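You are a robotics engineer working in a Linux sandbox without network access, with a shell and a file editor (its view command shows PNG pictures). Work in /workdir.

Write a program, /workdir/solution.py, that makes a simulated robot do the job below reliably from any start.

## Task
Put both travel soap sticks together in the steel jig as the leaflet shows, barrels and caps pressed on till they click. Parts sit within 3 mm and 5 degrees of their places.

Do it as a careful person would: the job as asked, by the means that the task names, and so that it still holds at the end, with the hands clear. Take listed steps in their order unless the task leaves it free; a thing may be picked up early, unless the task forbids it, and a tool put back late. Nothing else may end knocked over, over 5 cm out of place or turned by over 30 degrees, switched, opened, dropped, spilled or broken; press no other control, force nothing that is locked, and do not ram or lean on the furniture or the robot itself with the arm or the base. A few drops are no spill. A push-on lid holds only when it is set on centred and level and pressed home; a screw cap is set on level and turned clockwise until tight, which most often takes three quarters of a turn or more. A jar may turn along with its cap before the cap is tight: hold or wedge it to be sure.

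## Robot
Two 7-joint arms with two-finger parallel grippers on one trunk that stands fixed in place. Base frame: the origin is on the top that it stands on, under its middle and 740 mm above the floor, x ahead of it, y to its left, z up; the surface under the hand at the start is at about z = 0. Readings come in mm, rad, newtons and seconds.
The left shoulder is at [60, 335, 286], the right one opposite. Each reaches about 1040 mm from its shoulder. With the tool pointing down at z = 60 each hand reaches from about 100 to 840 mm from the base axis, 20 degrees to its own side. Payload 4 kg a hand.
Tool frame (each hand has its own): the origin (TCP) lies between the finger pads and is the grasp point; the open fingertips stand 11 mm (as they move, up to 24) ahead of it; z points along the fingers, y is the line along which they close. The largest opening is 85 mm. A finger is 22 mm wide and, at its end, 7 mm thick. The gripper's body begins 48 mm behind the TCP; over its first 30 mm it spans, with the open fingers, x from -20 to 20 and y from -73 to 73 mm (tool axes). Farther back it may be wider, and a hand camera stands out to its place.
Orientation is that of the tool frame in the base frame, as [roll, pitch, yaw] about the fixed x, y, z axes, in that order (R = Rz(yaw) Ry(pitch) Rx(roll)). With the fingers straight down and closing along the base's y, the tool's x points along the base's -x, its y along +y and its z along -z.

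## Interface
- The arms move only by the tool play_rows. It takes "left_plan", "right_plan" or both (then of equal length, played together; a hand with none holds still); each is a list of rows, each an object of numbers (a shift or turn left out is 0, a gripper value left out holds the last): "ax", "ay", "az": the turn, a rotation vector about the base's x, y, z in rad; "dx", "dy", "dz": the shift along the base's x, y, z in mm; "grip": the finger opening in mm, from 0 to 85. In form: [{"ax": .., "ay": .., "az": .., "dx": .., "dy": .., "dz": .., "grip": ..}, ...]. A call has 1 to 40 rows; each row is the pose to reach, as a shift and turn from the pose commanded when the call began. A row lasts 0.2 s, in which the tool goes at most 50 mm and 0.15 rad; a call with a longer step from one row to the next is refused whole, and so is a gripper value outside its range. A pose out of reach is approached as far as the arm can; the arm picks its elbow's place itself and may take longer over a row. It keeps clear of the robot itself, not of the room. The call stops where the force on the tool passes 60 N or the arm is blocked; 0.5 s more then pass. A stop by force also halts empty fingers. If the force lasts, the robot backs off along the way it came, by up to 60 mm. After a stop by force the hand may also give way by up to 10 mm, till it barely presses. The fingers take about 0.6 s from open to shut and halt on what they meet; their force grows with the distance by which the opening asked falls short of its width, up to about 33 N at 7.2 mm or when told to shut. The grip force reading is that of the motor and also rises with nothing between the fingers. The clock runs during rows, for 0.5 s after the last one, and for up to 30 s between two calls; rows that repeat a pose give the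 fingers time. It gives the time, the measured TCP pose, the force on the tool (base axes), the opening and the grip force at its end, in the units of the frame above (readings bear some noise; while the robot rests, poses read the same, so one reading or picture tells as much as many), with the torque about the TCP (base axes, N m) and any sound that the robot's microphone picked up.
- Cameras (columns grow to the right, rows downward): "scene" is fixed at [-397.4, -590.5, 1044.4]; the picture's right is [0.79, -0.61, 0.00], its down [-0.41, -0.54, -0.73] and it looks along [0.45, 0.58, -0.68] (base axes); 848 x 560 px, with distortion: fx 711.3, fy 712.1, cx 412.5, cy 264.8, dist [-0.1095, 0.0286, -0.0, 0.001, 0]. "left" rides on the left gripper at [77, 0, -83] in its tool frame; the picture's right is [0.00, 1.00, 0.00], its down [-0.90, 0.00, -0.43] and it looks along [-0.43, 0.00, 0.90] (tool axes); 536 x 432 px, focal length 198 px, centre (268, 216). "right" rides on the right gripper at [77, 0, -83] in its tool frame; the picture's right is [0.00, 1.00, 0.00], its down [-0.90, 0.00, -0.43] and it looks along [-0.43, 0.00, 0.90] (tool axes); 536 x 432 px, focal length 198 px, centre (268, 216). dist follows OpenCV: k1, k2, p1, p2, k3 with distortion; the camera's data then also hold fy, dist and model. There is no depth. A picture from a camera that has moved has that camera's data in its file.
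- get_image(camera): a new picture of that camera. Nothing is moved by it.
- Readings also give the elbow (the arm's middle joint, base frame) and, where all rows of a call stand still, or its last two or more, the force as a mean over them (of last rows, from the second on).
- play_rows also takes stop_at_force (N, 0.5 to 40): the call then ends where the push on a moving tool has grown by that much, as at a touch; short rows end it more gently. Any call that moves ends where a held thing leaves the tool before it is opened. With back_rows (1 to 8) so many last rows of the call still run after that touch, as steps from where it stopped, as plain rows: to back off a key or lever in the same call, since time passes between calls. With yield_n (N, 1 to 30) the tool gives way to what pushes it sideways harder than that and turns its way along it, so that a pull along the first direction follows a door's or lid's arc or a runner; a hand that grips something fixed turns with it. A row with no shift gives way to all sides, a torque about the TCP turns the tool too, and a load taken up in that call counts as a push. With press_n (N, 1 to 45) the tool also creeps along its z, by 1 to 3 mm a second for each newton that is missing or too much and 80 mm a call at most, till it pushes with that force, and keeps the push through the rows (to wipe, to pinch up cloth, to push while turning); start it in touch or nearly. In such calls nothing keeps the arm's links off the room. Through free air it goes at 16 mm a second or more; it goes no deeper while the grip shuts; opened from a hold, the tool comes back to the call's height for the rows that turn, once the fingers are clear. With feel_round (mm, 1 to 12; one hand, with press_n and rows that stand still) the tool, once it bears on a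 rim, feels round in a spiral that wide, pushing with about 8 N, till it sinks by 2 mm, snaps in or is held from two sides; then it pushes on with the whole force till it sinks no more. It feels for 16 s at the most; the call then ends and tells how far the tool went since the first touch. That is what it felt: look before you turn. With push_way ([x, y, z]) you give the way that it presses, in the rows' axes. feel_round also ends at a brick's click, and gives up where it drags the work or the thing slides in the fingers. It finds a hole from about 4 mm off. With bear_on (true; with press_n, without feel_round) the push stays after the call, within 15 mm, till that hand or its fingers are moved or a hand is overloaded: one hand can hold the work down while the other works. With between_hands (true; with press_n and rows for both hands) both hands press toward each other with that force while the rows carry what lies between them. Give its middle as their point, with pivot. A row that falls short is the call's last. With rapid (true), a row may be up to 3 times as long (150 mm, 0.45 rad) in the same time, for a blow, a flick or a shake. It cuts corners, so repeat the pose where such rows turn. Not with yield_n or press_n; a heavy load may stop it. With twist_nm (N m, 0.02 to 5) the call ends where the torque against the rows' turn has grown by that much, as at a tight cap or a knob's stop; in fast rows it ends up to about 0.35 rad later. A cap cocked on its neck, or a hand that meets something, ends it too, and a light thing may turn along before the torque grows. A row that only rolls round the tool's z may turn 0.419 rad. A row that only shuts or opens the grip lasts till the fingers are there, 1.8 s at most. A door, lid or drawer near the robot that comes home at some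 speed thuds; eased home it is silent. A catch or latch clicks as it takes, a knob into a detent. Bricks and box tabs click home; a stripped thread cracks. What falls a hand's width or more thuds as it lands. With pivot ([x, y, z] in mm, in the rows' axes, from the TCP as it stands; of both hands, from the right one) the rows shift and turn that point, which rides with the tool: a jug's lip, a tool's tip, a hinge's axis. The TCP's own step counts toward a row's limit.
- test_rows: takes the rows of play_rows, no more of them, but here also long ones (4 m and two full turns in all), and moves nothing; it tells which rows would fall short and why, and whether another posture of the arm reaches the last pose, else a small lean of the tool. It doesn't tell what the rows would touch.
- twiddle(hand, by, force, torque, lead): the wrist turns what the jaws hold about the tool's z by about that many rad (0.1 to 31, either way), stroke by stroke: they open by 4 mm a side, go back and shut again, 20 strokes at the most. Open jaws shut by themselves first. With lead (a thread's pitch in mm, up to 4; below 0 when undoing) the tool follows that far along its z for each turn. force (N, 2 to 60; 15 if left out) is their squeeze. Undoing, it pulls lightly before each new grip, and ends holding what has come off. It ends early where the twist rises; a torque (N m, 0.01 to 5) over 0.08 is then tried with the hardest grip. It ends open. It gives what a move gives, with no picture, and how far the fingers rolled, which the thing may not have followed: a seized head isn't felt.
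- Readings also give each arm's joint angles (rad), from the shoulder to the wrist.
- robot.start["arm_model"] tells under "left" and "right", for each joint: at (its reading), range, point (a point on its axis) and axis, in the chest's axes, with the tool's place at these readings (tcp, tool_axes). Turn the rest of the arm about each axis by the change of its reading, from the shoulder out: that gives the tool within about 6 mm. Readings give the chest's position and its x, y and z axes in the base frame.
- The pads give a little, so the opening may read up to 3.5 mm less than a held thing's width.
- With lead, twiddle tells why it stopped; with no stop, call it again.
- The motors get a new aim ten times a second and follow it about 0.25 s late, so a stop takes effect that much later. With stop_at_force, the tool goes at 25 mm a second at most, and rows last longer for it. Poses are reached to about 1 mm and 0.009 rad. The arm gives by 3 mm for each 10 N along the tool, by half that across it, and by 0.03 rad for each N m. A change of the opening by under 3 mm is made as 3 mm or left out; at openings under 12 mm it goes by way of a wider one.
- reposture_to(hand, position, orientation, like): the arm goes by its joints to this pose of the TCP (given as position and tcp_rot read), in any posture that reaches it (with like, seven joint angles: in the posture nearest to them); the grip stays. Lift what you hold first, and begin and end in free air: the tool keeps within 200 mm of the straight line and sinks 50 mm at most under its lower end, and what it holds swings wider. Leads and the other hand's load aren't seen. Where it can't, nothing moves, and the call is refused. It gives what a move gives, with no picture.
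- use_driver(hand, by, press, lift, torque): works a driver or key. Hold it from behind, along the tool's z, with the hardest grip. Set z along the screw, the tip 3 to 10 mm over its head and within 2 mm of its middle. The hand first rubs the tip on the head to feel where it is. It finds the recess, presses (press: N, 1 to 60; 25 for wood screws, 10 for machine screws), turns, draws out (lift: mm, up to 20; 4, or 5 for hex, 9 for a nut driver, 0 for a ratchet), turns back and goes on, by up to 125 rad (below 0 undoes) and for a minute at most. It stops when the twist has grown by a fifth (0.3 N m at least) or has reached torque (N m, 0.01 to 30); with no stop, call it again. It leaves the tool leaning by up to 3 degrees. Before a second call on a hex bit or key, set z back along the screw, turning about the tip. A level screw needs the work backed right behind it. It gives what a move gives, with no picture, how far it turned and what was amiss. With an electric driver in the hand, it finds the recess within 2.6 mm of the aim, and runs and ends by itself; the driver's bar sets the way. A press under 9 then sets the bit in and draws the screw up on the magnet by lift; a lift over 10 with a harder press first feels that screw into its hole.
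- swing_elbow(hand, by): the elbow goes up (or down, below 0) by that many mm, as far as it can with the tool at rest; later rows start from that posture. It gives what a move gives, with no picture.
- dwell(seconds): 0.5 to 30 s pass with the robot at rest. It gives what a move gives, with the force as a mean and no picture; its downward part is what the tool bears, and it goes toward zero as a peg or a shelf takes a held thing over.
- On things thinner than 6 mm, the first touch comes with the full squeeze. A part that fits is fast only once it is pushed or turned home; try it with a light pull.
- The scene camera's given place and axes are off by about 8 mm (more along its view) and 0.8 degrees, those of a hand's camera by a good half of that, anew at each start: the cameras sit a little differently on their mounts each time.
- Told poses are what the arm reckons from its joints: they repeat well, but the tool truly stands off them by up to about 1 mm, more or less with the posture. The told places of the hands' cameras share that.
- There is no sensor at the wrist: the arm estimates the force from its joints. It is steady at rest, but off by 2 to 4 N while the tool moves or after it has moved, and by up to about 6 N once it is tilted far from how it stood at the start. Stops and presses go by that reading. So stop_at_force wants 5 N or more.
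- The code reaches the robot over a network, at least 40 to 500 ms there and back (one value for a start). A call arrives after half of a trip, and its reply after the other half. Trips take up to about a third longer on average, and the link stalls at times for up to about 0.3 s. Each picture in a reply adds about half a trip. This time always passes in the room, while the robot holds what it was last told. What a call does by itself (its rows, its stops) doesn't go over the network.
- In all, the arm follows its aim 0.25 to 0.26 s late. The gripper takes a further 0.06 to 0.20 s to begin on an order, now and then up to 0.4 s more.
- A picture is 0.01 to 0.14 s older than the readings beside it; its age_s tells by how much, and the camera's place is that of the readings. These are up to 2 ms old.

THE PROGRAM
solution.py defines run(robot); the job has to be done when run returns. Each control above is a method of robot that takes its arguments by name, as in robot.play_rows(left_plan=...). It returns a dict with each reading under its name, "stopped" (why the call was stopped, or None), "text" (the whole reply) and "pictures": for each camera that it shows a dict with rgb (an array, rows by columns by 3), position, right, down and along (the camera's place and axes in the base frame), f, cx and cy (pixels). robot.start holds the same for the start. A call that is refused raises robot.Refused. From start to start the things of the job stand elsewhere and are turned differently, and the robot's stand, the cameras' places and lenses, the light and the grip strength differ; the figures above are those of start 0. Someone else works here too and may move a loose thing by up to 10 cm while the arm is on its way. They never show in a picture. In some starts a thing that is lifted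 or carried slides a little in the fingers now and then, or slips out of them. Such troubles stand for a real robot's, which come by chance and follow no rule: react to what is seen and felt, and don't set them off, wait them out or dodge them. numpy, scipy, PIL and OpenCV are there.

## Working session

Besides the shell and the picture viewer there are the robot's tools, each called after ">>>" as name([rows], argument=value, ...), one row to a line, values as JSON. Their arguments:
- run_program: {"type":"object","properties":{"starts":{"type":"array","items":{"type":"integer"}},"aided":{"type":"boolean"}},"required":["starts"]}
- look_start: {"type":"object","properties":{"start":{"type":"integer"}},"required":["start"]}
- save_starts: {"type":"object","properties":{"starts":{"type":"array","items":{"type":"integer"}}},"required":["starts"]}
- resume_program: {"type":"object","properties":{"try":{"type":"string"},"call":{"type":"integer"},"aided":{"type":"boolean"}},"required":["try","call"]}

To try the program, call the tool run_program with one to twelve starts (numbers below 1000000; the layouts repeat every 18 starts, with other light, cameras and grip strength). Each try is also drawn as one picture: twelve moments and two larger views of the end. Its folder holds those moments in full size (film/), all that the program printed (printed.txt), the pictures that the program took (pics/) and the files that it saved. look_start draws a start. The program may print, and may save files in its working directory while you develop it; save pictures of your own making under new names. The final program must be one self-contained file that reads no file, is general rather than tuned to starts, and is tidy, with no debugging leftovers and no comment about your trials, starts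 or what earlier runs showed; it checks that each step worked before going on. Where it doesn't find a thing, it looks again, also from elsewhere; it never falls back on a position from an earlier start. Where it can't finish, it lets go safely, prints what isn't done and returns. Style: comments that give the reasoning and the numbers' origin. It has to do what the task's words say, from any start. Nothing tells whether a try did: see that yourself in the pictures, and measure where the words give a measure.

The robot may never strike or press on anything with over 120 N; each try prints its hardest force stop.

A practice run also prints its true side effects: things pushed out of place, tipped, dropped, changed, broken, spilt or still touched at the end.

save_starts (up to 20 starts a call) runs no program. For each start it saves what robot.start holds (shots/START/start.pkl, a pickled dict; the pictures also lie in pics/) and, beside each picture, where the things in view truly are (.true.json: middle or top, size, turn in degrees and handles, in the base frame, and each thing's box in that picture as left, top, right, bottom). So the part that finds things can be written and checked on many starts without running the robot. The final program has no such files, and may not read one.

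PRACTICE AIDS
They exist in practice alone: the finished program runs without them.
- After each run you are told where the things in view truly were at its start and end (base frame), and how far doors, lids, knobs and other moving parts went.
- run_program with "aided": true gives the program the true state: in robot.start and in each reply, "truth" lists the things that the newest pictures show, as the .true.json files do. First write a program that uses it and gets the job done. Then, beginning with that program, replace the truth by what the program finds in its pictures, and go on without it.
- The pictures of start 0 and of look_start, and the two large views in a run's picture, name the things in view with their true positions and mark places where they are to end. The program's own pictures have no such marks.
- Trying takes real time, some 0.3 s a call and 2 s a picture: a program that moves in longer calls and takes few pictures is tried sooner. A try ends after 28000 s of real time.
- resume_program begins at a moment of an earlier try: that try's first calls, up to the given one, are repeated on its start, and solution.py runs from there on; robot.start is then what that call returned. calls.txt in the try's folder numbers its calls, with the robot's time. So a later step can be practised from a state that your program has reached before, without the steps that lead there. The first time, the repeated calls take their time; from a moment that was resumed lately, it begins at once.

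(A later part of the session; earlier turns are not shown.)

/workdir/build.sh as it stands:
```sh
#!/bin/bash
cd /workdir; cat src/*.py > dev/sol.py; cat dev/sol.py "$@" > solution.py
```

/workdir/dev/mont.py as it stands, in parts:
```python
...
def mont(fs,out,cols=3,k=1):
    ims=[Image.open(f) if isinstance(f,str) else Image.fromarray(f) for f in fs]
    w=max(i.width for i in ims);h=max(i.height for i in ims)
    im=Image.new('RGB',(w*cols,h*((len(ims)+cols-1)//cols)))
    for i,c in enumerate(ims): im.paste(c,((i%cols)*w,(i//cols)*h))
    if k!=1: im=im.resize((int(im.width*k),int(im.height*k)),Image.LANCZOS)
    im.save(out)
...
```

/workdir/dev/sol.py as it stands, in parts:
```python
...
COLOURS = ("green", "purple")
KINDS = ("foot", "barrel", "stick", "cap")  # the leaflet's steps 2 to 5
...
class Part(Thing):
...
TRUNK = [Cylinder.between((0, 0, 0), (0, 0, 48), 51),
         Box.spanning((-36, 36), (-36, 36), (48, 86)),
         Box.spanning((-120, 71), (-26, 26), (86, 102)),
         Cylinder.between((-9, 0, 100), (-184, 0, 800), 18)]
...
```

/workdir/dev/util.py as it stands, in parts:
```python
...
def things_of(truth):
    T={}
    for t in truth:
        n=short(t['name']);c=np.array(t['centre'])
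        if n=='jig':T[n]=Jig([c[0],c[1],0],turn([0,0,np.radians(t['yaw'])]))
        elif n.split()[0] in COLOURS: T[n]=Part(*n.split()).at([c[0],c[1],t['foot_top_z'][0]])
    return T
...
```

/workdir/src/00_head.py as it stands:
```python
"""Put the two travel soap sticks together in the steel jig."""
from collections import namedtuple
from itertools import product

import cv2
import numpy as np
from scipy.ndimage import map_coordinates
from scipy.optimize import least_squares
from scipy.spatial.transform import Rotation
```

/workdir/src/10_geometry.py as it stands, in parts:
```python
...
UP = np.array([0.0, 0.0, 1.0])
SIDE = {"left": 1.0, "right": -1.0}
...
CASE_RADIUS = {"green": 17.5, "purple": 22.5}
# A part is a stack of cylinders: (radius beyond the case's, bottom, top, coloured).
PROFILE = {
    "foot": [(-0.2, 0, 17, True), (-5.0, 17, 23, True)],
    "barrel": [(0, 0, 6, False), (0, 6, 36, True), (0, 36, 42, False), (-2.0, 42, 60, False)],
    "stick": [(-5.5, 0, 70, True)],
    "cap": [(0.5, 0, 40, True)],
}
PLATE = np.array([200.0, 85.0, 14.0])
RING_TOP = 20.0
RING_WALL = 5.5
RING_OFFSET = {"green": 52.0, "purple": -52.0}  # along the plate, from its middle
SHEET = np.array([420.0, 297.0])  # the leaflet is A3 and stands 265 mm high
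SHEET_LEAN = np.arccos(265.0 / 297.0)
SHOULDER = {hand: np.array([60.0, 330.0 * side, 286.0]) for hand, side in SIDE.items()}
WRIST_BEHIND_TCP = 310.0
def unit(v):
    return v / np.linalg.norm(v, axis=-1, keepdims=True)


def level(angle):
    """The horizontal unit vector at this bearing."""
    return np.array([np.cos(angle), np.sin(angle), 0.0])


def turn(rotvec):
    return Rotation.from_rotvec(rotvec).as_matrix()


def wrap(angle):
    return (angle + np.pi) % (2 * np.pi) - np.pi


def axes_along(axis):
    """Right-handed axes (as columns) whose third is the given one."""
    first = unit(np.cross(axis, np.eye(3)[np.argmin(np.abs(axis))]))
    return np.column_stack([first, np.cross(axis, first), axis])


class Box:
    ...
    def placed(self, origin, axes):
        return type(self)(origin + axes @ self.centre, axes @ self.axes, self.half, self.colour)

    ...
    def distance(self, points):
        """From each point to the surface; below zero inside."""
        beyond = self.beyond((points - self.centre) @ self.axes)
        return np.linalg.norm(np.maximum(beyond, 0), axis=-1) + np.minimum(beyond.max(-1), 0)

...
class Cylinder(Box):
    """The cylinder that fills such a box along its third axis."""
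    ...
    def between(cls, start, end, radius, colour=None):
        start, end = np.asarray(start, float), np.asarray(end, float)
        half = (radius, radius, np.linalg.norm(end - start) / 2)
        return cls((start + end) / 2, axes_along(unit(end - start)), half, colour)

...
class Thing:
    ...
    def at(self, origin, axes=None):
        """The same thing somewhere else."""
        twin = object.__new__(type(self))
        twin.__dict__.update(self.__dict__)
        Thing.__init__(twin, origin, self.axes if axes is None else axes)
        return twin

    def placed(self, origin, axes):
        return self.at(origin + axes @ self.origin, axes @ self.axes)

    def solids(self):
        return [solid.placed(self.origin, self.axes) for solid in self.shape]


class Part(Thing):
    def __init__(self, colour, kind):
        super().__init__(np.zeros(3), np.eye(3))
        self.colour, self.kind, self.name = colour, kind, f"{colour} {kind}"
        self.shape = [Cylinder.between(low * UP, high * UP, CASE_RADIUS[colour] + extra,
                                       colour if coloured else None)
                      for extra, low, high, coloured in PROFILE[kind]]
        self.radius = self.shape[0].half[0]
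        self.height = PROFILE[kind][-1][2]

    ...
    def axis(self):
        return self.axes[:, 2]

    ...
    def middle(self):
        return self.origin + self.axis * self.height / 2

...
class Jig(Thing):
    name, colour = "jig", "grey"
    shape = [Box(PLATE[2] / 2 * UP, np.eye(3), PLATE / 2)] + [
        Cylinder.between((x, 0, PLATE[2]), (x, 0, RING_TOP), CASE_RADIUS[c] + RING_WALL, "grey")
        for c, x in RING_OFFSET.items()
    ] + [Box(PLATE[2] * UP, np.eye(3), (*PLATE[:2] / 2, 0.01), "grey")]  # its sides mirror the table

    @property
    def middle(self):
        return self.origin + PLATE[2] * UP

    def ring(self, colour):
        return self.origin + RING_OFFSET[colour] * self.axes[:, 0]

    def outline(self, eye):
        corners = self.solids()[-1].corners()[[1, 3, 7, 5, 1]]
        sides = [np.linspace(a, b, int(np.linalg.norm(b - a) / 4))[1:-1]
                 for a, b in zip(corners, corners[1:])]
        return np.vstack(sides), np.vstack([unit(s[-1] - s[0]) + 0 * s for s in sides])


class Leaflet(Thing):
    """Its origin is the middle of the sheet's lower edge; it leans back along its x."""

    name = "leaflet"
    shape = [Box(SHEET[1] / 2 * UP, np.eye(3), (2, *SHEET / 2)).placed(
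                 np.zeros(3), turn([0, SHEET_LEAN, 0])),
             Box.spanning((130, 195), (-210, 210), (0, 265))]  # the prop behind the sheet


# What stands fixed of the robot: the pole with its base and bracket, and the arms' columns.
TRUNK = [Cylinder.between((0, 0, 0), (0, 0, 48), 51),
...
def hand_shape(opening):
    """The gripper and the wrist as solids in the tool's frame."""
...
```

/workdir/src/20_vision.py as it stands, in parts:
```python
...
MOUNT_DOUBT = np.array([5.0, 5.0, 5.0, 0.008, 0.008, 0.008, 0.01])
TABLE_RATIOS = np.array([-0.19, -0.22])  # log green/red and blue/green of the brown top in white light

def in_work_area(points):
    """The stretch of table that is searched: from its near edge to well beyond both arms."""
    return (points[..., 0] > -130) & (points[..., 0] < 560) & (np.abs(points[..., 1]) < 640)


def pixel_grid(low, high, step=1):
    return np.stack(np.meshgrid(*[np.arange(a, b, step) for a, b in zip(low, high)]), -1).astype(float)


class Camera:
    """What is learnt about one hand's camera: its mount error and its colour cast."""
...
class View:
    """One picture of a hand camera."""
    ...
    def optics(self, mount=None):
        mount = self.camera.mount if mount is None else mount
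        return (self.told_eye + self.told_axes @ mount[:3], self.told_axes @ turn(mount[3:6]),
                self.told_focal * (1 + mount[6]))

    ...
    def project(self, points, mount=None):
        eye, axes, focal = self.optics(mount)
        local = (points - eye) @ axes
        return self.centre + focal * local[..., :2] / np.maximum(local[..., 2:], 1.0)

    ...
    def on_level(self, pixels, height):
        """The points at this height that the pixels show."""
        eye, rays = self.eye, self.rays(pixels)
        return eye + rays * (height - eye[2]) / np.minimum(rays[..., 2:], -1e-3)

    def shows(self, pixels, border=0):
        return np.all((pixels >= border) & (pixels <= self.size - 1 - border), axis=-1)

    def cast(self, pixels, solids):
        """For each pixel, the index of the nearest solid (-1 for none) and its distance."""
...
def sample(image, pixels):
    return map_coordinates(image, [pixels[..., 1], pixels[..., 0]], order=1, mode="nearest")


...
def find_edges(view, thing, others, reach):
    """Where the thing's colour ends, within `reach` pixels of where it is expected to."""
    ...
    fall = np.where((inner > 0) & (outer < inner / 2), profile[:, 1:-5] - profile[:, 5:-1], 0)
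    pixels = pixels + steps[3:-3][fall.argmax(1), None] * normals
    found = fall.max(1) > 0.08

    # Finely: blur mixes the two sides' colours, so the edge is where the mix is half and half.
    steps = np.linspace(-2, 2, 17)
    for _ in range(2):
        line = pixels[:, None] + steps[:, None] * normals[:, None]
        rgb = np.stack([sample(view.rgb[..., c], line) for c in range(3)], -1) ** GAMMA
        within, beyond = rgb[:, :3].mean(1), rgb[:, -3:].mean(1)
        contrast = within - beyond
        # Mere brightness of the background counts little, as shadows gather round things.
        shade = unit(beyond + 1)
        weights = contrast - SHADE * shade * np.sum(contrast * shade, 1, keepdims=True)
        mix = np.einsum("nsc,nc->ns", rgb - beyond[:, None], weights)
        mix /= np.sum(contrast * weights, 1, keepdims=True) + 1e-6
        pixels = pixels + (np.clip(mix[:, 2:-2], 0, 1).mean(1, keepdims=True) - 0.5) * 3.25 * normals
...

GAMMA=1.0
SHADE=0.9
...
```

View /workdir/v.png

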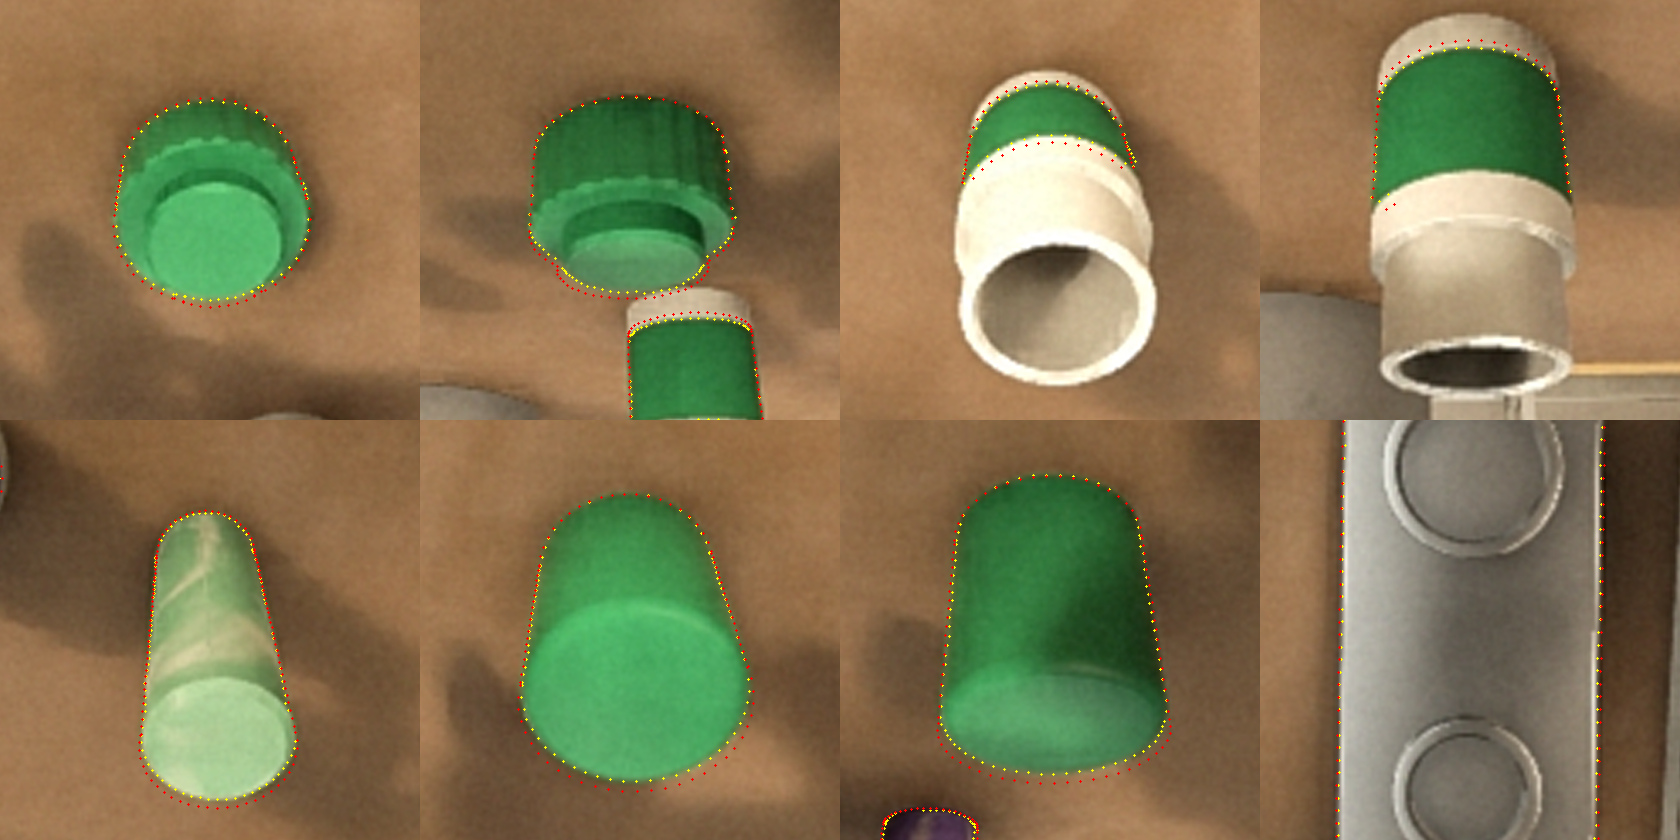

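```bash
cd /workdir; python3 - <<'E'
s=open('src/10_geometry.py').read()
a=s.index('PROFILE = {');b=s.index('SHOULDER = ')
s=s[:a]+'''PROFILE = {
    "foot": [(-0.2, 0, 16, True), (-5.3, 16, 21.8, True), (-6.6, 21.8, 23.3, True)],
    "barrel": [(0, 0, 7.2, False), (0, 7.2, 33.3, True), (0, 33.3, 42, False), (-2.2, 42, 60, False)],
    "stick": [(-6.8, 0, 1.5, True), (-5.5, 1.5, 68.5, True), (-6.8, 68.5, 70, True)],
    "cap": [(0.5, 0, 38, True), (-1.5, 38, 40, True)],
}
PLATE = np.array([200.0, 85.0, 12.0])
RING_TOP = 20.0
RING_WALL = (0.75, 5.5)  # inner and outer radius, beyond the case's
RING_OFFSET = {"green": 52.0, "purple": -52.0}  # along the plate, from its middle
SEAT = {"foot": 14.0, "barrel": 31.0, "stick": 37.3, "cap": 73.0}  # undersides, once home
'''+s[b:]
a=s.index('class Leaflet');b=s.index('# What stands fixed')
s=s[:a]+s[b:]
s=s.replace('CASE_RADIUS[c] + RING_WALL,','CASE_RADIUS[c] + RING_WALL[1],').replace('self.radius = self.shape[0].half[0]','self.radius = max(solid.half[0] for solid in self.shape)')
s=s.replace('''    def solids(self):
''','''    def nudged(self, shift, rotvec):
        """Shifted, and turned about its middle."""
        spin = turn(rotvec)
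        return self.at(self.middle + shift + spin @ (self.origin - self.middle), spin @ self.axes)

    def solids(self):
''')
open('src/10_geometry.py','w').write(s)
s=open('src/20_vision.py').read()
s=s.replace(' ** GAMMA','').replace('SHADE * ','0.9 * ')
s=s[:s.index('GAMMA=1.0')]+'''
def misfit(edges, thing):
    """By how many pixels the edges lie outside the model's, and how the model's would move
    with the camera's mount and with the thing's shift and turn."""
    eye, axes, focal = edges.view.optics()
    points = thing.origin + edges.local @ thing.axes.T
    local = (points - eye) @ axes
    outward = np.sum(edges.normals * local[:, :2], 1) / local[:, 2]
    error = np.sum(edges.normals * (edges.pixels - edges.view.centre), 1) - focal * outward
    pull = np.column_stack([edges.normals, -outward]) * focal / local[:, 2:]
    by_mount = np.column_stack([-pull, np.cross(pull, local), focal * outward])
    pull = pull @ axes.T
    return error - EDGE_BIAS, by_mount, np.stack([pull, np.cross(points - thing.middle, pull)], 1)


def adjust(things, doubts, views, others=(), reaches=(6, 3, 2), camera=None, frame=np.eye(3)):
    """Move the things, and the camera's mount if given, till their outlines fit the views.

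    Each thing's doubts say how far it may be off: three shifts and three turns in the axes
    of `frame`. Returns the things and, for each, the share of its outline that was seen."""
    things = list(things)
    scale = np.concatenate([MOUNT_DOUBT * (camera is not None), *doubts])
    gone = np.zeros(len(scale))
    if camera:
        gone[:7] = camera.mount / MOUNT_DOUBT
    for reach in reaches:
        edges = [[find_edges(view, thing, [t for t in (*things, *others) if t is not thing], reach)
                  for view in views] for thing in things]
        for _ in range(5):
            normal, gradient = np.eye(len(scale)), -gone
            for i, thing in enumerate(things):
                own = np.r_[:7, 7 + 6 * i:13 + 6 * i]
                for edge in edges[i]:
                    error, by_mount, by_thing = misfit(edge, thing)
                    slope = np.hstack([by_mount, (by_thing @ frame).reshape(-1, 6)]) * scale[own]
                    weight = 1 / (1 + (4 * error / reach) ** 2) / EDGE_DOUBT ** 2
                    normal[np.ix_(own, own)] += slope.T * weight @ slope
                    gradient[own] += slope.T @ (weight * error)
            step = np.linalg.solve(normal, gradient)
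            gone += step
            step *= scale
            things = [thing.nudged(*twist @ frame.T)
                      for thing, twist in zip(things, step[7:].reshape(-1, 2, 3))]
            if camera:
                camera.mount += step[:7]
    seen = [sum(np.sum(np.abs(misfit(e, thing)[0]) < 1) for e in own) / max(sum(e.expected for e in own), 1)
            for thing, own in zip(things, edges)]
    return things, seen


def overlap(view, thing, others):
    """Compare the thing's expected patch with the picture.

    Returns the area on which both agree and the area that either claims, as shares of the
    whole patch; what is hidden or outside the picture counts in neither."""
    own = thing.solids()
    corners = np.vstack([solid.corners() for solid in own])
    eye, axes, _ = view.optics()
    outline = view.project(corners)
    if np.min((corners - eye) @ axes[:, 2]) < 20 or not view.shows(outline).any():
        return np.zeros(2)
    low, high = outline.min(0) - 2, outline.max(0) + 2
    pixels = pixel_grid(low, high, max(1.0, np.max(high - low) / 32))
    index, depth = view.cast(pixels, own)
    rest = [s for other in others for s in other.solids()] + view.screens
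    clear = view.shows(pixels) & (depth <= view.cast(pixels, rest)[1])
    coloured = np.array([solid.colour is not None for solid in own] + [False])[index]
    shown = sample(view.maps[thing.colour], pixels) > 0
    agree = np.where(coloured, shown, ~shown & (sample(view.maps["grey"], pixels) > 0))
    patch = index >= 0
    return np.array([np.sum(clear & patch & agree), np.sum(clear & (patch | shown))]) / max(patch.sum(), 1)


def likeness(thing, views, others):
    """From 0 to 1: how well the views bear the thing out. A mere glimpse cannot score high."""
    agree, either = sum(overlap(view, thing, others) for view in views)
    return agree / max(either, 0.7)


'''
s=s.replace('TABLE_RATIOS = np','''EDGE_BIAS = -0.17  # px: coloured patches measure this much too small all round
EDGE_DOUBT = 0.8  # px: twice an edge point's scatter, because neighbours err alike
TABLE_RATIOS = np''')
open('src/20_vision.py','w').write(s)
E
cat > src/30_search.py <<'E'
# ---------------------------------------------------------------------------
# Finding the table, the jig and the parts
# ---------------------------------------------------------------------------

# Doubts for adjust(): shifts (mm) and turns (rad).
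SLIDING = np.array([10, 10, 0, 0, 0, 0.0])
SLIDING_AND_TURNING = np.array([10, 10, 0, 0, 0, 0.2])
TUMBLED = np.array([10, 10, 5, 0.2, 0.2, 0.2])

FOUND = 0.62  # likeness from which a part counts as found


class Table:
    """A map of where the bare top was seen, and of how high things may stand elsewhere."""

    CELL = 4.0
    CORNER = np.array([-400.0, -900.0])
    SHAPE = (290, 450)

    def __init__(self, views):
        bare = np.zeros(self.SHAPE, bool)
        for view in views:
            shown, grey = self.flatten(view, 0)
            bare |= shown & (np.abs(grey - TABLE_RATIOS.sum() / 2) < 0.08)
        bare = cv2.morphologyEx(bare.astype(np.uint8), cv2.MORPH_OPEN, self.square(12))
        # Gaps up to 160 mm are the jig, the parts and the robot; wider ones are foreign ground.
        foreign = cv2.morphologyEx(1 - bare, cv2.MORPH_OPEN, self.square(160))
        foreign = cv2.dilate(foreign, self.square(28)) & (1 - bare)
        self.inland = cv2.distanceTransform(1 - foreign, cv2.DIST_L2, 5) * self.CELL
        # Any of it may be the leaflet, whose sheet rises 2 mm per mm to 265 mm, with sheer sides.
        rise = 2 * cv2.distanceTransform(foreign, cv2.DIST_L2, 5) * self.CELL
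        rise = cv2.dilate(rise, self.square(260)[:1]) * foreign
        self.heights = cv2.dilate(np.minimum(rise, 270), self.square(12))

    @classmethod
    def square(cls, size):
        return np.ones((int(size / cls.CELL) | 1,) * 2, np.uint8)

    @classmethod
    def cells(cls, height):
        places = cls.CORNER + cls.CELL * np.indices(cls.SHAPE).transpose(1, 2, 0)
        return np.dstack([places, np.full(cls.SHAPE, float(height))])

    @classmethod
    def flatten(cls, view, height):
        """For each cell at this height: whether the view shows it, and how grey it looks."""
        pixels = view.project(cls.cells(height))
        hidden = view.cast(pixel_grid((0, 0), view.size, 4), view.screens)[0] >= 0
        shown = view.shows(pixels) & (sample(hidden.astype(np.float32), pixels / 4) == 0)
        return shown, sample(view.maps["grey"], pixels)

    def read(self, layer, points):
        index = np.rint((points[..., :2] - self.CORNER) / self.CELL).astype(int)
        index = np.clip(index, 0, np.array(self.SHAPE) - 1)
        return layer[index[..., 0], index[..., 1]]


def ring_evidence(jig, views):
    """Above zero if the large ring is at the end where the jig's model has it.

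    Only the large ring has an edge at its outer radius, only the small one at its inner."""
    spokes = np.array([level(a) for a in np.linspace(0, 2 * np.pi, 60, endpoint=False)])
    circles = ((CASE_RADIUS["purple"] + RING_WALL[1], 1), (CASE_RADIUS["green"] + RING_WALL[0], -1))
    evidence = 0.0
    for view in views:
        grey = np.log(cv2.GaussianBlur(view.rgb.mean(2), (0, 0), 0.7) + 8)
        steepness = np.hypot(*np.gradient(grey))
        for colour, end in (("purple", 1), ("green", -1)):
            centre = jig.ring(colour) + (RING_TOP - 1) * UP
            pixels = np.array([view.project(centre + radius * spokes) for radius, _ in circles])
            shown = np.all(view.shows(pixels) & (view.cast(pixels, view.screens)[0] < 0), axis=0)
            edges = [sign for _, sign in circles] @ np.minimum(sample(steepness, pixels), 0.1)
            # From aslant the rings' walls smear over both circles.
            evidence += end * np.mean(edges * shown) * unit(view.eye - centre)[2] ** 4
    return evidence


def guess_jig(views):
    """The best place for a grey oblong of the plate's size with table all round it."""
    total = count = 0
    for view in views:
        shown, grey = Table.flatten(view, PLATE[2])
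        total, count = total + shown * np.sign(grey), count + shown
    grey = (total / np.maximum(count, 1)).astype(np.float32)
    places = Table.cells(0)
    offsets = Table.CELL * (np.indices((71, 71)).transpose(1, 2, 0) - 35)
    best = (-np.inf, None)
    for angle in np.radians(np.arange(0, 180, 3)):
        axes = turn(angle * UP)
        beyond = np.max(np.abs(offsets @ axes[:2, :2]) - PLATE[:2] / 2, axis=2)
        plate, border = beyond < 0, (beyond > 0) & (beyond < 24)
        score = cv2.filter2D(grey, -1, plate / plate.sum() - border / border.sum())
        score[~in_work_area(places)] = -np.inf
        if score.max() > best[0]:
            best = (score.max(), Jig(places.reshape(-1, 3)[score.argmax()], axes))
    return best[1]


def patches(view, colour):
    """The middles of the patches of this colour; pale veins in the soap are bridged."""
    mask = (view.maps[colour] > 0).astype(np.uint8)
    mask = cv2.morphologyEx(mask, cv2.MORPH_OPEN, np.ones((2, 2), np.uint8))
    mask = cv2.morphologyEx(mask, cv2.MORPH_CLOSE, np.ones((5, 5), np.uint8))
    _, _, stats, middles = cv2.connectedComponentsWithStats(mask)
    return middles[1:][stats[1:, cv2.CC_STAT_AREA] >= 25] - 1  # the even opening shifts by a pixel


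def resting_guesses(part, axis, views, table, jig):
    """The part at rest with this axis, wherever a patch of its colour points to."""
    coloured = [solid.centre[2] for solid in part.shape if solid.colour and solid.half[2] > 5][0]
    above = part.radius if abs(axis[2]) < 0.5 else coloured if axis[2] > 0 else part.height - coloured
    plate = jig.solids()[0]
    places = []
    for view in views:
        for pixel in patches(view, part.colour):
            place = view.on_level(pixel, above + SEAT["foot"])
            if plate.distance(place * (1, 1, 0) + UP) > 0:
                place = view.on_level(pixel, above)
            if (in_work_area(place) and table.read(table.inland, place) > 0
                    and all(np.linalg.norm(place - other) > 5 for other in places)):
                places.append(place)
    return [part.at(place - coloured * axis, axes_along(axis)) for place in places]


def find_standing(parts, views, table, jig, known):
    """Those of the parts that stand upright somewhere, the clearest match first."""
    rated = [(likeness(guess, views, known), guess)
             for part in parts for guess in resting_guesses(part, UP, views, table, jig)]
    found = []
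    for score, guess in sorted(rated, key=lambda entry: -entry[0]):
        if score > 0.35 and all(other.name != guess.name and
                                np.linalg.norm(other.origin - guess.origin) > 25 for other in found):
            found.append(guess)
    return adjust(found, [SLIDING] * len(found), views, known, (4, 2))[0]


E
cat > src/40_motion.py <<'E'
# ---------------------------------------------------------------------------
# Moving the arms
# ---------------------------------------------------------------------------

class Trouble(Exception):
    """A step did not go as planned; the scene needs a fresh look."""


class Pose(namedtuple("Pose", "position heading tilt")):
    """A pose of the tool with its fingers closing level.

    heading is the bearing of the camera's side, counted on past a half turn so that it also
    tells how the wrist is wound; a tilt above zero leans the wrist away from that side."""

    @property
    def axes(self):
        c, s = np.cos(self.heading), np.sin(self.heading)
        ct, st = np.cos(self.tilt), np.sin(self.tilt)
        return np.array([[c * ct, s, c * st], [s * ct, -c, s * st], [st, 0, -ct]])

    @property
    def wrist(self):
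        return self.position - WRIST_BEHIND_TCP * self.axes[:, 2]

    def shifted(self, shift):
        return self._replace(position=self.position + shift)

    def toward(self, other, share):
        return Pose(*(a + (b - a) * share for a, b in zip(self, other)))

    def steps_to(self, other, length, angle):
        """How many steps of at most this length and angle lead to the other pose."""
        swing = np.hypot(other.heading - self.heading, other.tilt - self.tilt)
        return int(max(np.linalg.norm(other.position - self.position) / length, swing / angle)) + 1


def arm_bearing(hand, pose):
    x, y, _ = pose.wrist - SHOULDER[hand]
    return np.arctan2(y, x)


def unwound(hand, pose):
    """The same pose, counted so that the last joint stays within a half turn of its zero,
    at which the camera faces away from the shoulder."""
    bearing = arm_bearing(hand, pose)
    return pose._replace(heading=bearing + wrap(pose.heading - bearing))


def mirrored(hand, x, y, z, heading, tilt):
    """A pose given for the left hand, for either hand."""
    return Pose(np.array([x, SIDE[hand] * y, z], float), SIDE[hand] * heading, tilt)


class Arm:
    """One arm's readings and motions."""

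    REST = (270, 620, 380, 0.9, 0.0)  # out to its own side, well above the leaflet's top
    ELBOW_UP = [-0.9, 0.1, 0.0, 1.5, 0.0, 1.5, 0.0]

    def __init__(self, robot, hand, readings):
        self.robot, self.hand, self.readings = robot, hand, readings
        self.camera = Camera()
        self.rest = mirrored(hand, *self.REST)
        self.held = None  # the part in the fingers, in the tool's frame
        self.clicked = False

    def read(self, name):
        return np.array(self.readings[f"{self.hand}_{name}"], float)

    @property
    def position(self):
        return self.read("position")

    @property
    def axes(self):
        return Rotation.from_euler("xyz", self.read("tcp_rot")).as_matrix()

    @property
    def opening(self):
        return float(self.read("gripper_width"))

    @property
    def pose(self):
        axes = self.axes
        heading = np.arctan2(axes[0, 1], -axes[1, 1])
        return unwound(self.hand, Pose(self.position, heading, np.arctan2(axes[2, 0], -axes[2, 2])))

    @property
    def load(self):
        """The held part in the base frame."""
        return self.held.placed(self.position, self.axes)

    def hold(self, part):
        self.held = part.placed(-self.position @ self.axes, self.axes.T)

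    def solids(self):
        elbow = self.read("elbow")
        links = [Cylinder.between(elbow, end, 48) for end in (SHOULDER[self.hand], self.pose.wrist)]
        return links + [solid.placed(self.position, self.axes) for solid in hand_shape(self.opening)]

    def rows(self, poses):
        position, axes = self.position, self.axes
        return [row(pose.position - position, Rotation.from_matrix(pose.axes @ axes.T).as_rotvec())
                for pose in poses]

    def play(self, rows, **options):
        """Play the rows; returns why they were stopped, or None."""
        reply = self.robot.play_rows(**{f"{self.hand}_plan": rows}, **options)
        self.readings.update(reply)
        heard = " ".join(line for line in reply["text"].splitlines() if line.startswith("heard"))
        self.clicked |= "snap" in heard or "click" in heard
        if self.held and ("left the tool" in (reply["stopped"] or "") or self.opening < self.held.radius):
            name, self.held = self.held.name, None
            raise Trouble(f"the {name} slipped out of the fingers")
        return reply["stopped"]

    def first_miss(self, path):
        """The index of the first pose of the path that the arm would not reach, or None."""
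        poses, legs = [], []
        for leg, (a, b) in enumerate(zip([self.pose] + path, path)):
            count = a.steps_to(b, np.inf, 0.7)
            poses += [a.toward(b, (i + 1) / count) for i in range(count)]
            legs += [leg] * count
        text = self.robot.test_rows(**{f"{self.hand}_plan": self.rows(poses)})["text"]
        missed = re.search(r"fall short: rows? (\d+)", text)
        return legs[int(missed[1]) - 1] if missed else None

    def follow(self, path):
        """Go through the poses in straight legs, easing at each so that no corner is cut."""
        length, angle = (18, 0.075) if self.held else (30, 0.09)  # easing peaks at 1.5 times this
        poses = []
        for a, b in zip([self.pose] + path, path):
            shares = np.linspace(0, 1, a.steps_to(b, length, angle) + 2)[1:]
            poses += [a.toward(b, s * s * (3 - 2 * s)) for s in shares]
        poses += path[-1:] * 2  # time to come to rest before a picture
        rows = self.rows(poses[:40])
        for start in range(40, len(poses) + 40, 40):
            stopped = self.play(rows)
            if stopped:
                raise Trouble(stopped)
            rows = self.rows(poses[start:start + 40])
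        if np.linalg.norm(self.position - path[-1].position) > 6:
            raise Trouble(f"the {self.hand} arm fell short of its goal")

    def grip(self, opening):
        if abs(opening - self.opening) > 3:
            self.play([{"grip": float(opening)}])

    def reset_posture(self):
        """Go to rest with the elbow up: moves in rows let it wander, which costs reach."""
        angles = Rotation.from_matrix(self.rest.axes).as_euler("xyz")
        self.readings.update(self.robot.reposture_to(
            hand=self.hand, position=self.rest.position.tolist(), orientation=angles.tolist(),
            like=self.ELBOW_UP))


def row(shift, rotvec=(0, 0, 0)):
    return dict(zip(("dx", "dy", "dz", "ax", "ay", "az"), map(float, (*shift, *rotvec))))


E
sed -i 's/^from collections/import re\nfrom collections/' src/00_head.py
cat > dev/x_survey.py <<'E'
import pickle
def run(robot):
    rd=dict(robot.start);A={h:Arm(robot,h,rd) for h in SIDE};log=[]
    for a in A.values():
        p=a.pose;x,y,z=p.position
        a.follow([p.shifted((380-z)*UP),p._replace(position=np.array([330,y,380]))])
    for a in sorted(A.values(),key=lambda a:-abs(a.position[1])): a.reset_posture()
    for h,a in A.items():
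        for st in [(270,430,280,0.3,.35),(200,140,270,0,.3),(220,0,200,-1.57,.3),(230,110,260,-3.1,.45),(290,330,280,-2.2,.45)]:
            P=mirrored(h,*st);m=a.first_miss([P])
            if m is not None: print('miss',st);continue
            a.follow([P]);r=robot.get_image(camera=h)
            log.append(dict(cam=h,pic=r['pictures'][h],truth=r.get('truth'),state={k:v for k,v in rd.items() if k not in('pictures','truth','text','arm_model')}))
        a.follow([a.rest]);a.reset_posture()
    pickle.dump(log,open('log.pkl','wb'))
E
./build.sh dev/x_survey.py
```

```text
(no output)
```

>>> run_program(starts=[0,5,14,15], aided=true)

```text
start 0: the program ran to its end; ended at 88 s after 38 calls; force stops 0; side effects: none; picture: runs/009_start0/film.png
truly, at the start (base frame, mm): steel jig middle [113.0, 115.0, 10.0], turned 0.0 degrees; purple soap stick middle [236.0, 10.0, 35.0], turned -55.0 degrees; green case foot middle [222.0, -121.0, 12.0], turned 158.0 degrees; green soap stick middle [58.0, -131.0, 35.0], turned 19.0 degrees; purple case barrel middle [131.0, 239.0, 30.0], turned -101.0 degrees; purple case cap middle [114.0, 2.0, 20.0], turned -1.0 degrees; green case barrel middle [305.0, 100.0, 30.0], turned 22.0 degrees; green case cap middle [297.0, 373.0, 20.0], turned 24.0 degrees; soap stick leaflet middle [487.0, 82.0, 133.0], turned -93.0 degrees
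truly, at the end (base frame, mm): steel jig middle [113.0, 115.0, 10.0], turned 0.0 degrees; purple case foot middle [139.0, 427.0, 12.0], turned 64.0 degrees; purple soap stick middle [236.0, 10.0, 35.0], turned -55.0 degrees; green case foot middle [222.0, -121.0, 12.0], turned 158.0 degrees; green soap stick middle [58.0, -131.0, 35.0], turned 19.0 degrees; purple case barrel middle [131.0, 239.0, 30.0], turned -101.0 degrees; purple case cap middle [114.0, 2.0, 20.0], turned -1.0 degrees; green case barrel middle [305.0, 100.0, 30.0], turned 22.0 degrees; green case cap middle [297.0, 373.0, 20.0], turned 24.0 degrees

start 5: the program ran to its end; ended at 91 s after 38 calls; force stops 0; side effects: none; picture: runs/009_start5/film.png
truly, at the start (base frame, mm): steel jig middle [102.0, 50.0, 10.0], turned 90.0 degrees; purple case foot middle [145.0, -149.0, 12.0], turned 173.0 degrees; purple soap stick middle [208.0, -315.0, 35.0], turned 125.0 degrees; green case foot middle [71.0, 210.0, 12.0], turned -129.0 degrees; green soap stick middle [19.0, 80.0, 35.0], turned 155.0 degrees; purple case barrel middle [232.0, -34.0, 30.0], turned -158.0 degrees; purple case cap middle [270.0, 171.0, 20.0], turned 16.0 degrees; green case barrel middle [252.0, -110.0, 30.0], turned 74.0 degrees; green case cap middle [219.0, -243.0, 20.0], turned -39.0 degrees
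truly, at the end (base frame, mm): steel jig middle [102.0, 50.0, 10.0], turned 90.0 degrees; purple case foot middle [145.0, -149.0, 12.0], turned 173.0 degrees; purple soap stick middle [208.0, -315.0, 35.0], turned 125.0 degrees; green case foot middle [71.0, 210.0, 12.0], turned -129.0 degrees; green soap stick middle [19.0, 80.0, 35.0], turned 155.0 degrees; purple case barrel middle [232.0, -34.0, 30.0], turned -158.0 degrees; purple case cap middle [270.0, 171.0, 20.0], turned 16.0 degrees; green case barrel middle [252.0, -110.0, 30.0], turned 74.0 degrees; green case cap middle [219.0, -243.0, 20.0], turned -39.0 degrees

start 14: the program ran to its end; ended at 111 s after 38 calls; force stops 0; side effects: none; picture: runs/009_start14/film.png
truly, at the start (base frame, mm): steel jig middle [61.0, -180.0, 10.0], turned -178.0 degrees; purple case foot middle [357.0, -38.0, 12.0], turned -146.0 degrees; purple soap stick middle [6.0, 174.0, 35.0], turned -42.0 degrees; green case foot middle [208.0, -105.0, 12.0], turned -64.0 degrees; green soap stick middle [129.0, -260.0, 35.0], turned 159.0 degrees; purple case barrel middle [285.0, -195.0, 30.0], turned -174.0 degrees; purple case cap middle [300.0, -276.0, 20.0], turned 28.0 degrees; green case barrel middle [355.0, -150.0, 30.0], turned 114.0 degrees; green case cap middle [213.0, 252.0, 20.0], turned 129.0 degrees; soap stick leaflet middle [527.0, -81.0, 133.0], turned -92.0 degrees
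truly, at the end (base frame, mm): steel jig middle [61.0, -180.0, 10.0], turned -178.0 degrees; purple case foot middle [357.0, -38.0, 12.0], turned -146.0 degrees; purple soap stick middle [6.0, 174.0, 35.0], turned -42.0 degrees; green case foot middle [208.0, -105.0, 12.0], turned -64.0 degrees; green soap stick middle [129.0, -260.0, 35.0], turned 159.0 degrees; purple case barrel middle [285.0, -195.0, 30.0], turned -174.0 degrees; purple case cap middle [300.0, -276.0, 20.0], turned 28.0 degrees; green case barrel middle [355.0, -150.0, 30.0], turned 114.0 degrees; green case cap middle [213.0, 252.0, 20.0], turned 129.0 degrees

start 15: the program ran to its end; ended at 95 s after 38 calls; force stops 0; side effects: none; picture: runs/009_start15/film.png
truly, at the start (base frame, mm): steel jig middle [123.0, -71.0, 10.0], turned 96.0 degrees; purple case foot middle [226.0, 100.0, 12.0], turned 154.0 degrees; purple soap stick middle [194.0, 222.0, 35.0], turned 138.0 degrees; green case foot middle [60.0, -218.0, 12.0], turned -93.0 degrees; green soap stick middle [191.0, -213.0, 35.0], turned 138.0 degrees; purple case barrel middle [269.0, -331.0, 30.0], turned -148.0 degrees; purple case cap middle [273.0, -218.0, 20.0], turned -98.0 degrees; green case barrel middle [19.0, -109.0, 30.0], turned -123.0 degrees; green case cap middle [230.0, -21.0, 20.0], turned 95.0 degrees; soap stick leaflet middle [436.0, -113.0, 133.0], turned -89.0 degrees
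truly, at the end (base frame, mm): steel jig middle [123.0, -71.0, 10.0], turned 96.0 degrees; purple case foot middle [226.0, 100.0, 12.0], turned 154.0 degrees; purple soap stick middle [194.0, 222.0, 35.0], turned 138.0 degrees; green case foot middle [60.0, -218.0, 12.0], turned -93.0 degrees; green soap stick middle [191.0, -213.0, 35.0], turned 138.0 degrees; purple case barrel middle [269.0, -331.0, 30.0], turned -148.0 degrees; purple case cap middle [273.0, -218.0, 20.0], turned -98.0 degrees; green case barrel middle [19.0, -109.0, 30.0], turned -123.0 degrees; green case cap middle [230.0, -21.0, 20.0], turned 95.0 degrees
```

```bash
cd /workdir; cat > dev/surv.py <<'E'
from util import *
import time
ims=[]
for f in sys.argv[1:]:
    L=pickle.load(open(f+'/log.pkl','rb'));cams={h:Camera() for h in SIDE};t0=time.time()
    V=[];TT={}
    for l in L:
        A={h:Arm(None,h,l['state']) for h in SIDE}
        V.append(View(l['pic'],cams[l['cam']],TRUNK+[s for a in A.values() for s in a.solids()]));TT.update(things_of(l['truth']))
    jig=guess_jig(V);print(f,'guess',jig.origin,time.time()-t0)
    for c in cams.values():
        (j,),seen=adjust([jig],[SLIDING_AND_TURNING],[v for v in V if v.camera is c],(),(12,8,4,2),c);print(j.origin,seen,c.mount*[1,1,1,100,100,100,100])
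    jig=j;ev=[ring_evidence(jig,[v]) for v in V];print(np.array(ev)*100,jig.axes[:,0]@TT['jig'].axes[:,0])
    table=Table(V);print(time.time()-t0)
    P=find_standing([Part(c,k) for k in KINDS for c in COLOURS],V,table,jig,[jig]);print(time.time()-t0)
    for c in cams.values():
        R,seen=adjust([jig]+P,[SLIDING_AND_TURNING]+[SLIDING]*len(P),[v for v in V if v.camera is c],(),(3,2),c);print(c.mount*[1,1,1,100,100,100,100],np.array(seen))
        E=np.array([t.origin-TT[t.name].origin for t in R]);print('err',E.mean(0),E.std(0))
    print([(t.name,round(likeness(t,V,[o for o in R if o is not t]),2).item()) for t in R[1:]])
    im=np.dstack([table.heights*.9,np.minimum(table.inland,255),0*table.heights]).astype('u1')[::-1,::-1];ims.append(im)
mont(ims,'v.png',2)
E
python3 dev/surv.py runs/009*
```

```text
runs/009_start0 guess [116. 116.   0.] 1.24702787399292
[113.61 114.97   0.  ] [np.float64(1.0)] [ 5.32  0.48  0.39  0.45 -0.63  0.66 -0.27]
[113.16 115.14   0.  ] [np.float64(0.9925187032418953)] [-1.66  5.16 -5.36 -0.69 -1.16 -0.52  0.5 ]
[0.   8.5  2.91 9.24 3.38 0.   2.49 8.54 3.21 0.28] 0.999999205385855
1.9662413597106934
5.724398612976074
[ 4.68  0.81  0.99  0.52 -0.49  0.71 -0.44] [1.   0.99 0.98 0.98 1.   0.97 0.95 0.16 0.  ]
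err [  5.77 -49.75  -0.  ] [55.95 92.14  0.  ]
[-1.52  5.29 -3.56 -0.7  -1.18 -0.55  0.03] [1.   0.   1.   0.99 0.99 0.93 1.   0.   0.  ]
err [  5.55 -49.41  -0.  ] [55.97 92.19  0.  ]
[('purple foot', 0.92), ('green cap', 0.89), ('green foot', 0.87), ('purple cap', 0.9), ('purple stick', 0.9), ('green stick', 0.93), ('green barrel', 0.65), ('purple barrel', 0.58)]
runs/009_start14 guess [  68. -180.    0.] 1.005263328552246
[  59.45 -181.93    0.  ] [np.float64(0.9467787114845938)] [-0.   -5.56 -4.19  0.66  0.05  0.69  0.95]
[  61.82 -180.89    0.  ] [np.float64(0.9170212765957447)] [ 0.18 -1.76  1.87  0.48  0.4  -0.15 -0.69]
[-0.03 -1.4  -5.46 -2.61  0.   -0.14 -2.81 -0.68 -4.27 -2.25] -0.9999979028224051
1.8033123016357422
4.942902326583862
[ 1.05 -6.1  -2.61  0.45 -0.16  0.54  0.81] [0.95 1.   1.   1.   0.99 0.99 0.9  1.   1.  ]
err [-0.79 -1.5  -0.  ] [0.5 0.5 0. ]
[ 2.3  -1.96  0.33  0.42 -0.15 -0.12 -0.03] [0.93 1.   1.   1.   0.99 1.   0.93 1.   1.  ]
err [ 1.28 -1.14 -0.  ] [0.45 0.5  0.  ]
[('purple foot', 0.92), ('green cap', 0.9), ('green foot', 0.88), ('green stick', 0.91), ('purple cap', 0.91), ('purple stick', 0.86), ('green barrel', 0.9), ('purple barrel', 0.88)]
runs/009_start15 guess [124. -68.   0.] 1.3172087669372559
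[121.77 -69.54   0.  ] [np.float64(1.0)] [ -0.35   4.67 -13.25  -0.46   0.19   0.5    0.94]
[122.3  -71.24   0.  ] [np.float64(1.0)] [ 0.11  0.29  1.88  0.28 -0.29 -0.18  0.6 ]
[0.   0.36 6.37 2.42 0.59 0.   0.14 5.02 2.27 0.63] 0.999979278080902
2.2580904960632324
4.503465890884399
[-0.62  6.16 -8.6  -0.12  0.28  0.36  0.06] [1.   1.   1.   0.99 1.   0.97 1.   0.   0.  ]
err [ 7.4 37.9  0. ] [ 64.44 145.93   0.  ]
[ 0.55  1.73  1.57  0.63 -0.4  -0.1   0.96] [1.   1.   1.   1.   0.99 0.92 0.83 0.06 0.  ]
err [ 7.42 35.99  0.  ] [ 64.35 146.33   0.  ]
[('purple cap', 0.93), ('green foot', 0.91), ('purple foot', 0.91), ('green cap', 0.9), ('purple stick', 0.84), ('green stick', 0.79), ('purple barrel', 0.59), ('green barrel', 0.57)]
runs/009_start5 guess [104.  52.   0.] 1.1084058284759521
[102.49  49.68   0.  ] [np.float64(0.8707627118644068)] [ 3.11 -4.33 -3.71 -1.02 -0.72  0.08 -0.03]
[101.89  51.2    0.  ] [np.float64(0.4126984126984127)] [ 4.13  0.77 -1.47  0.28  0.81 -0.26  0.6 ]
[ 0.    3.79  2.51 10.58  3.05  0.    2.01  6.75  4.72  0.9 ] 0.9999993741197121
1.7584590911865234
2.5446090698242188
[ 2.18 -3.91 -4.82 -0.88 -0.53  0.02  0.37] [0.87 0.97]
err [ 0.65 -0.41  0.  ] [0.06 0.06 0.  ]
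[ 2.58 -0.76 -0.41 -0.09  1.24 -0.41  0.04] [0.43 0.95]
err [-0.48  1.35  0.  ] [0.05 0.14 0.  ]
[('green stick', 0.79)]
```

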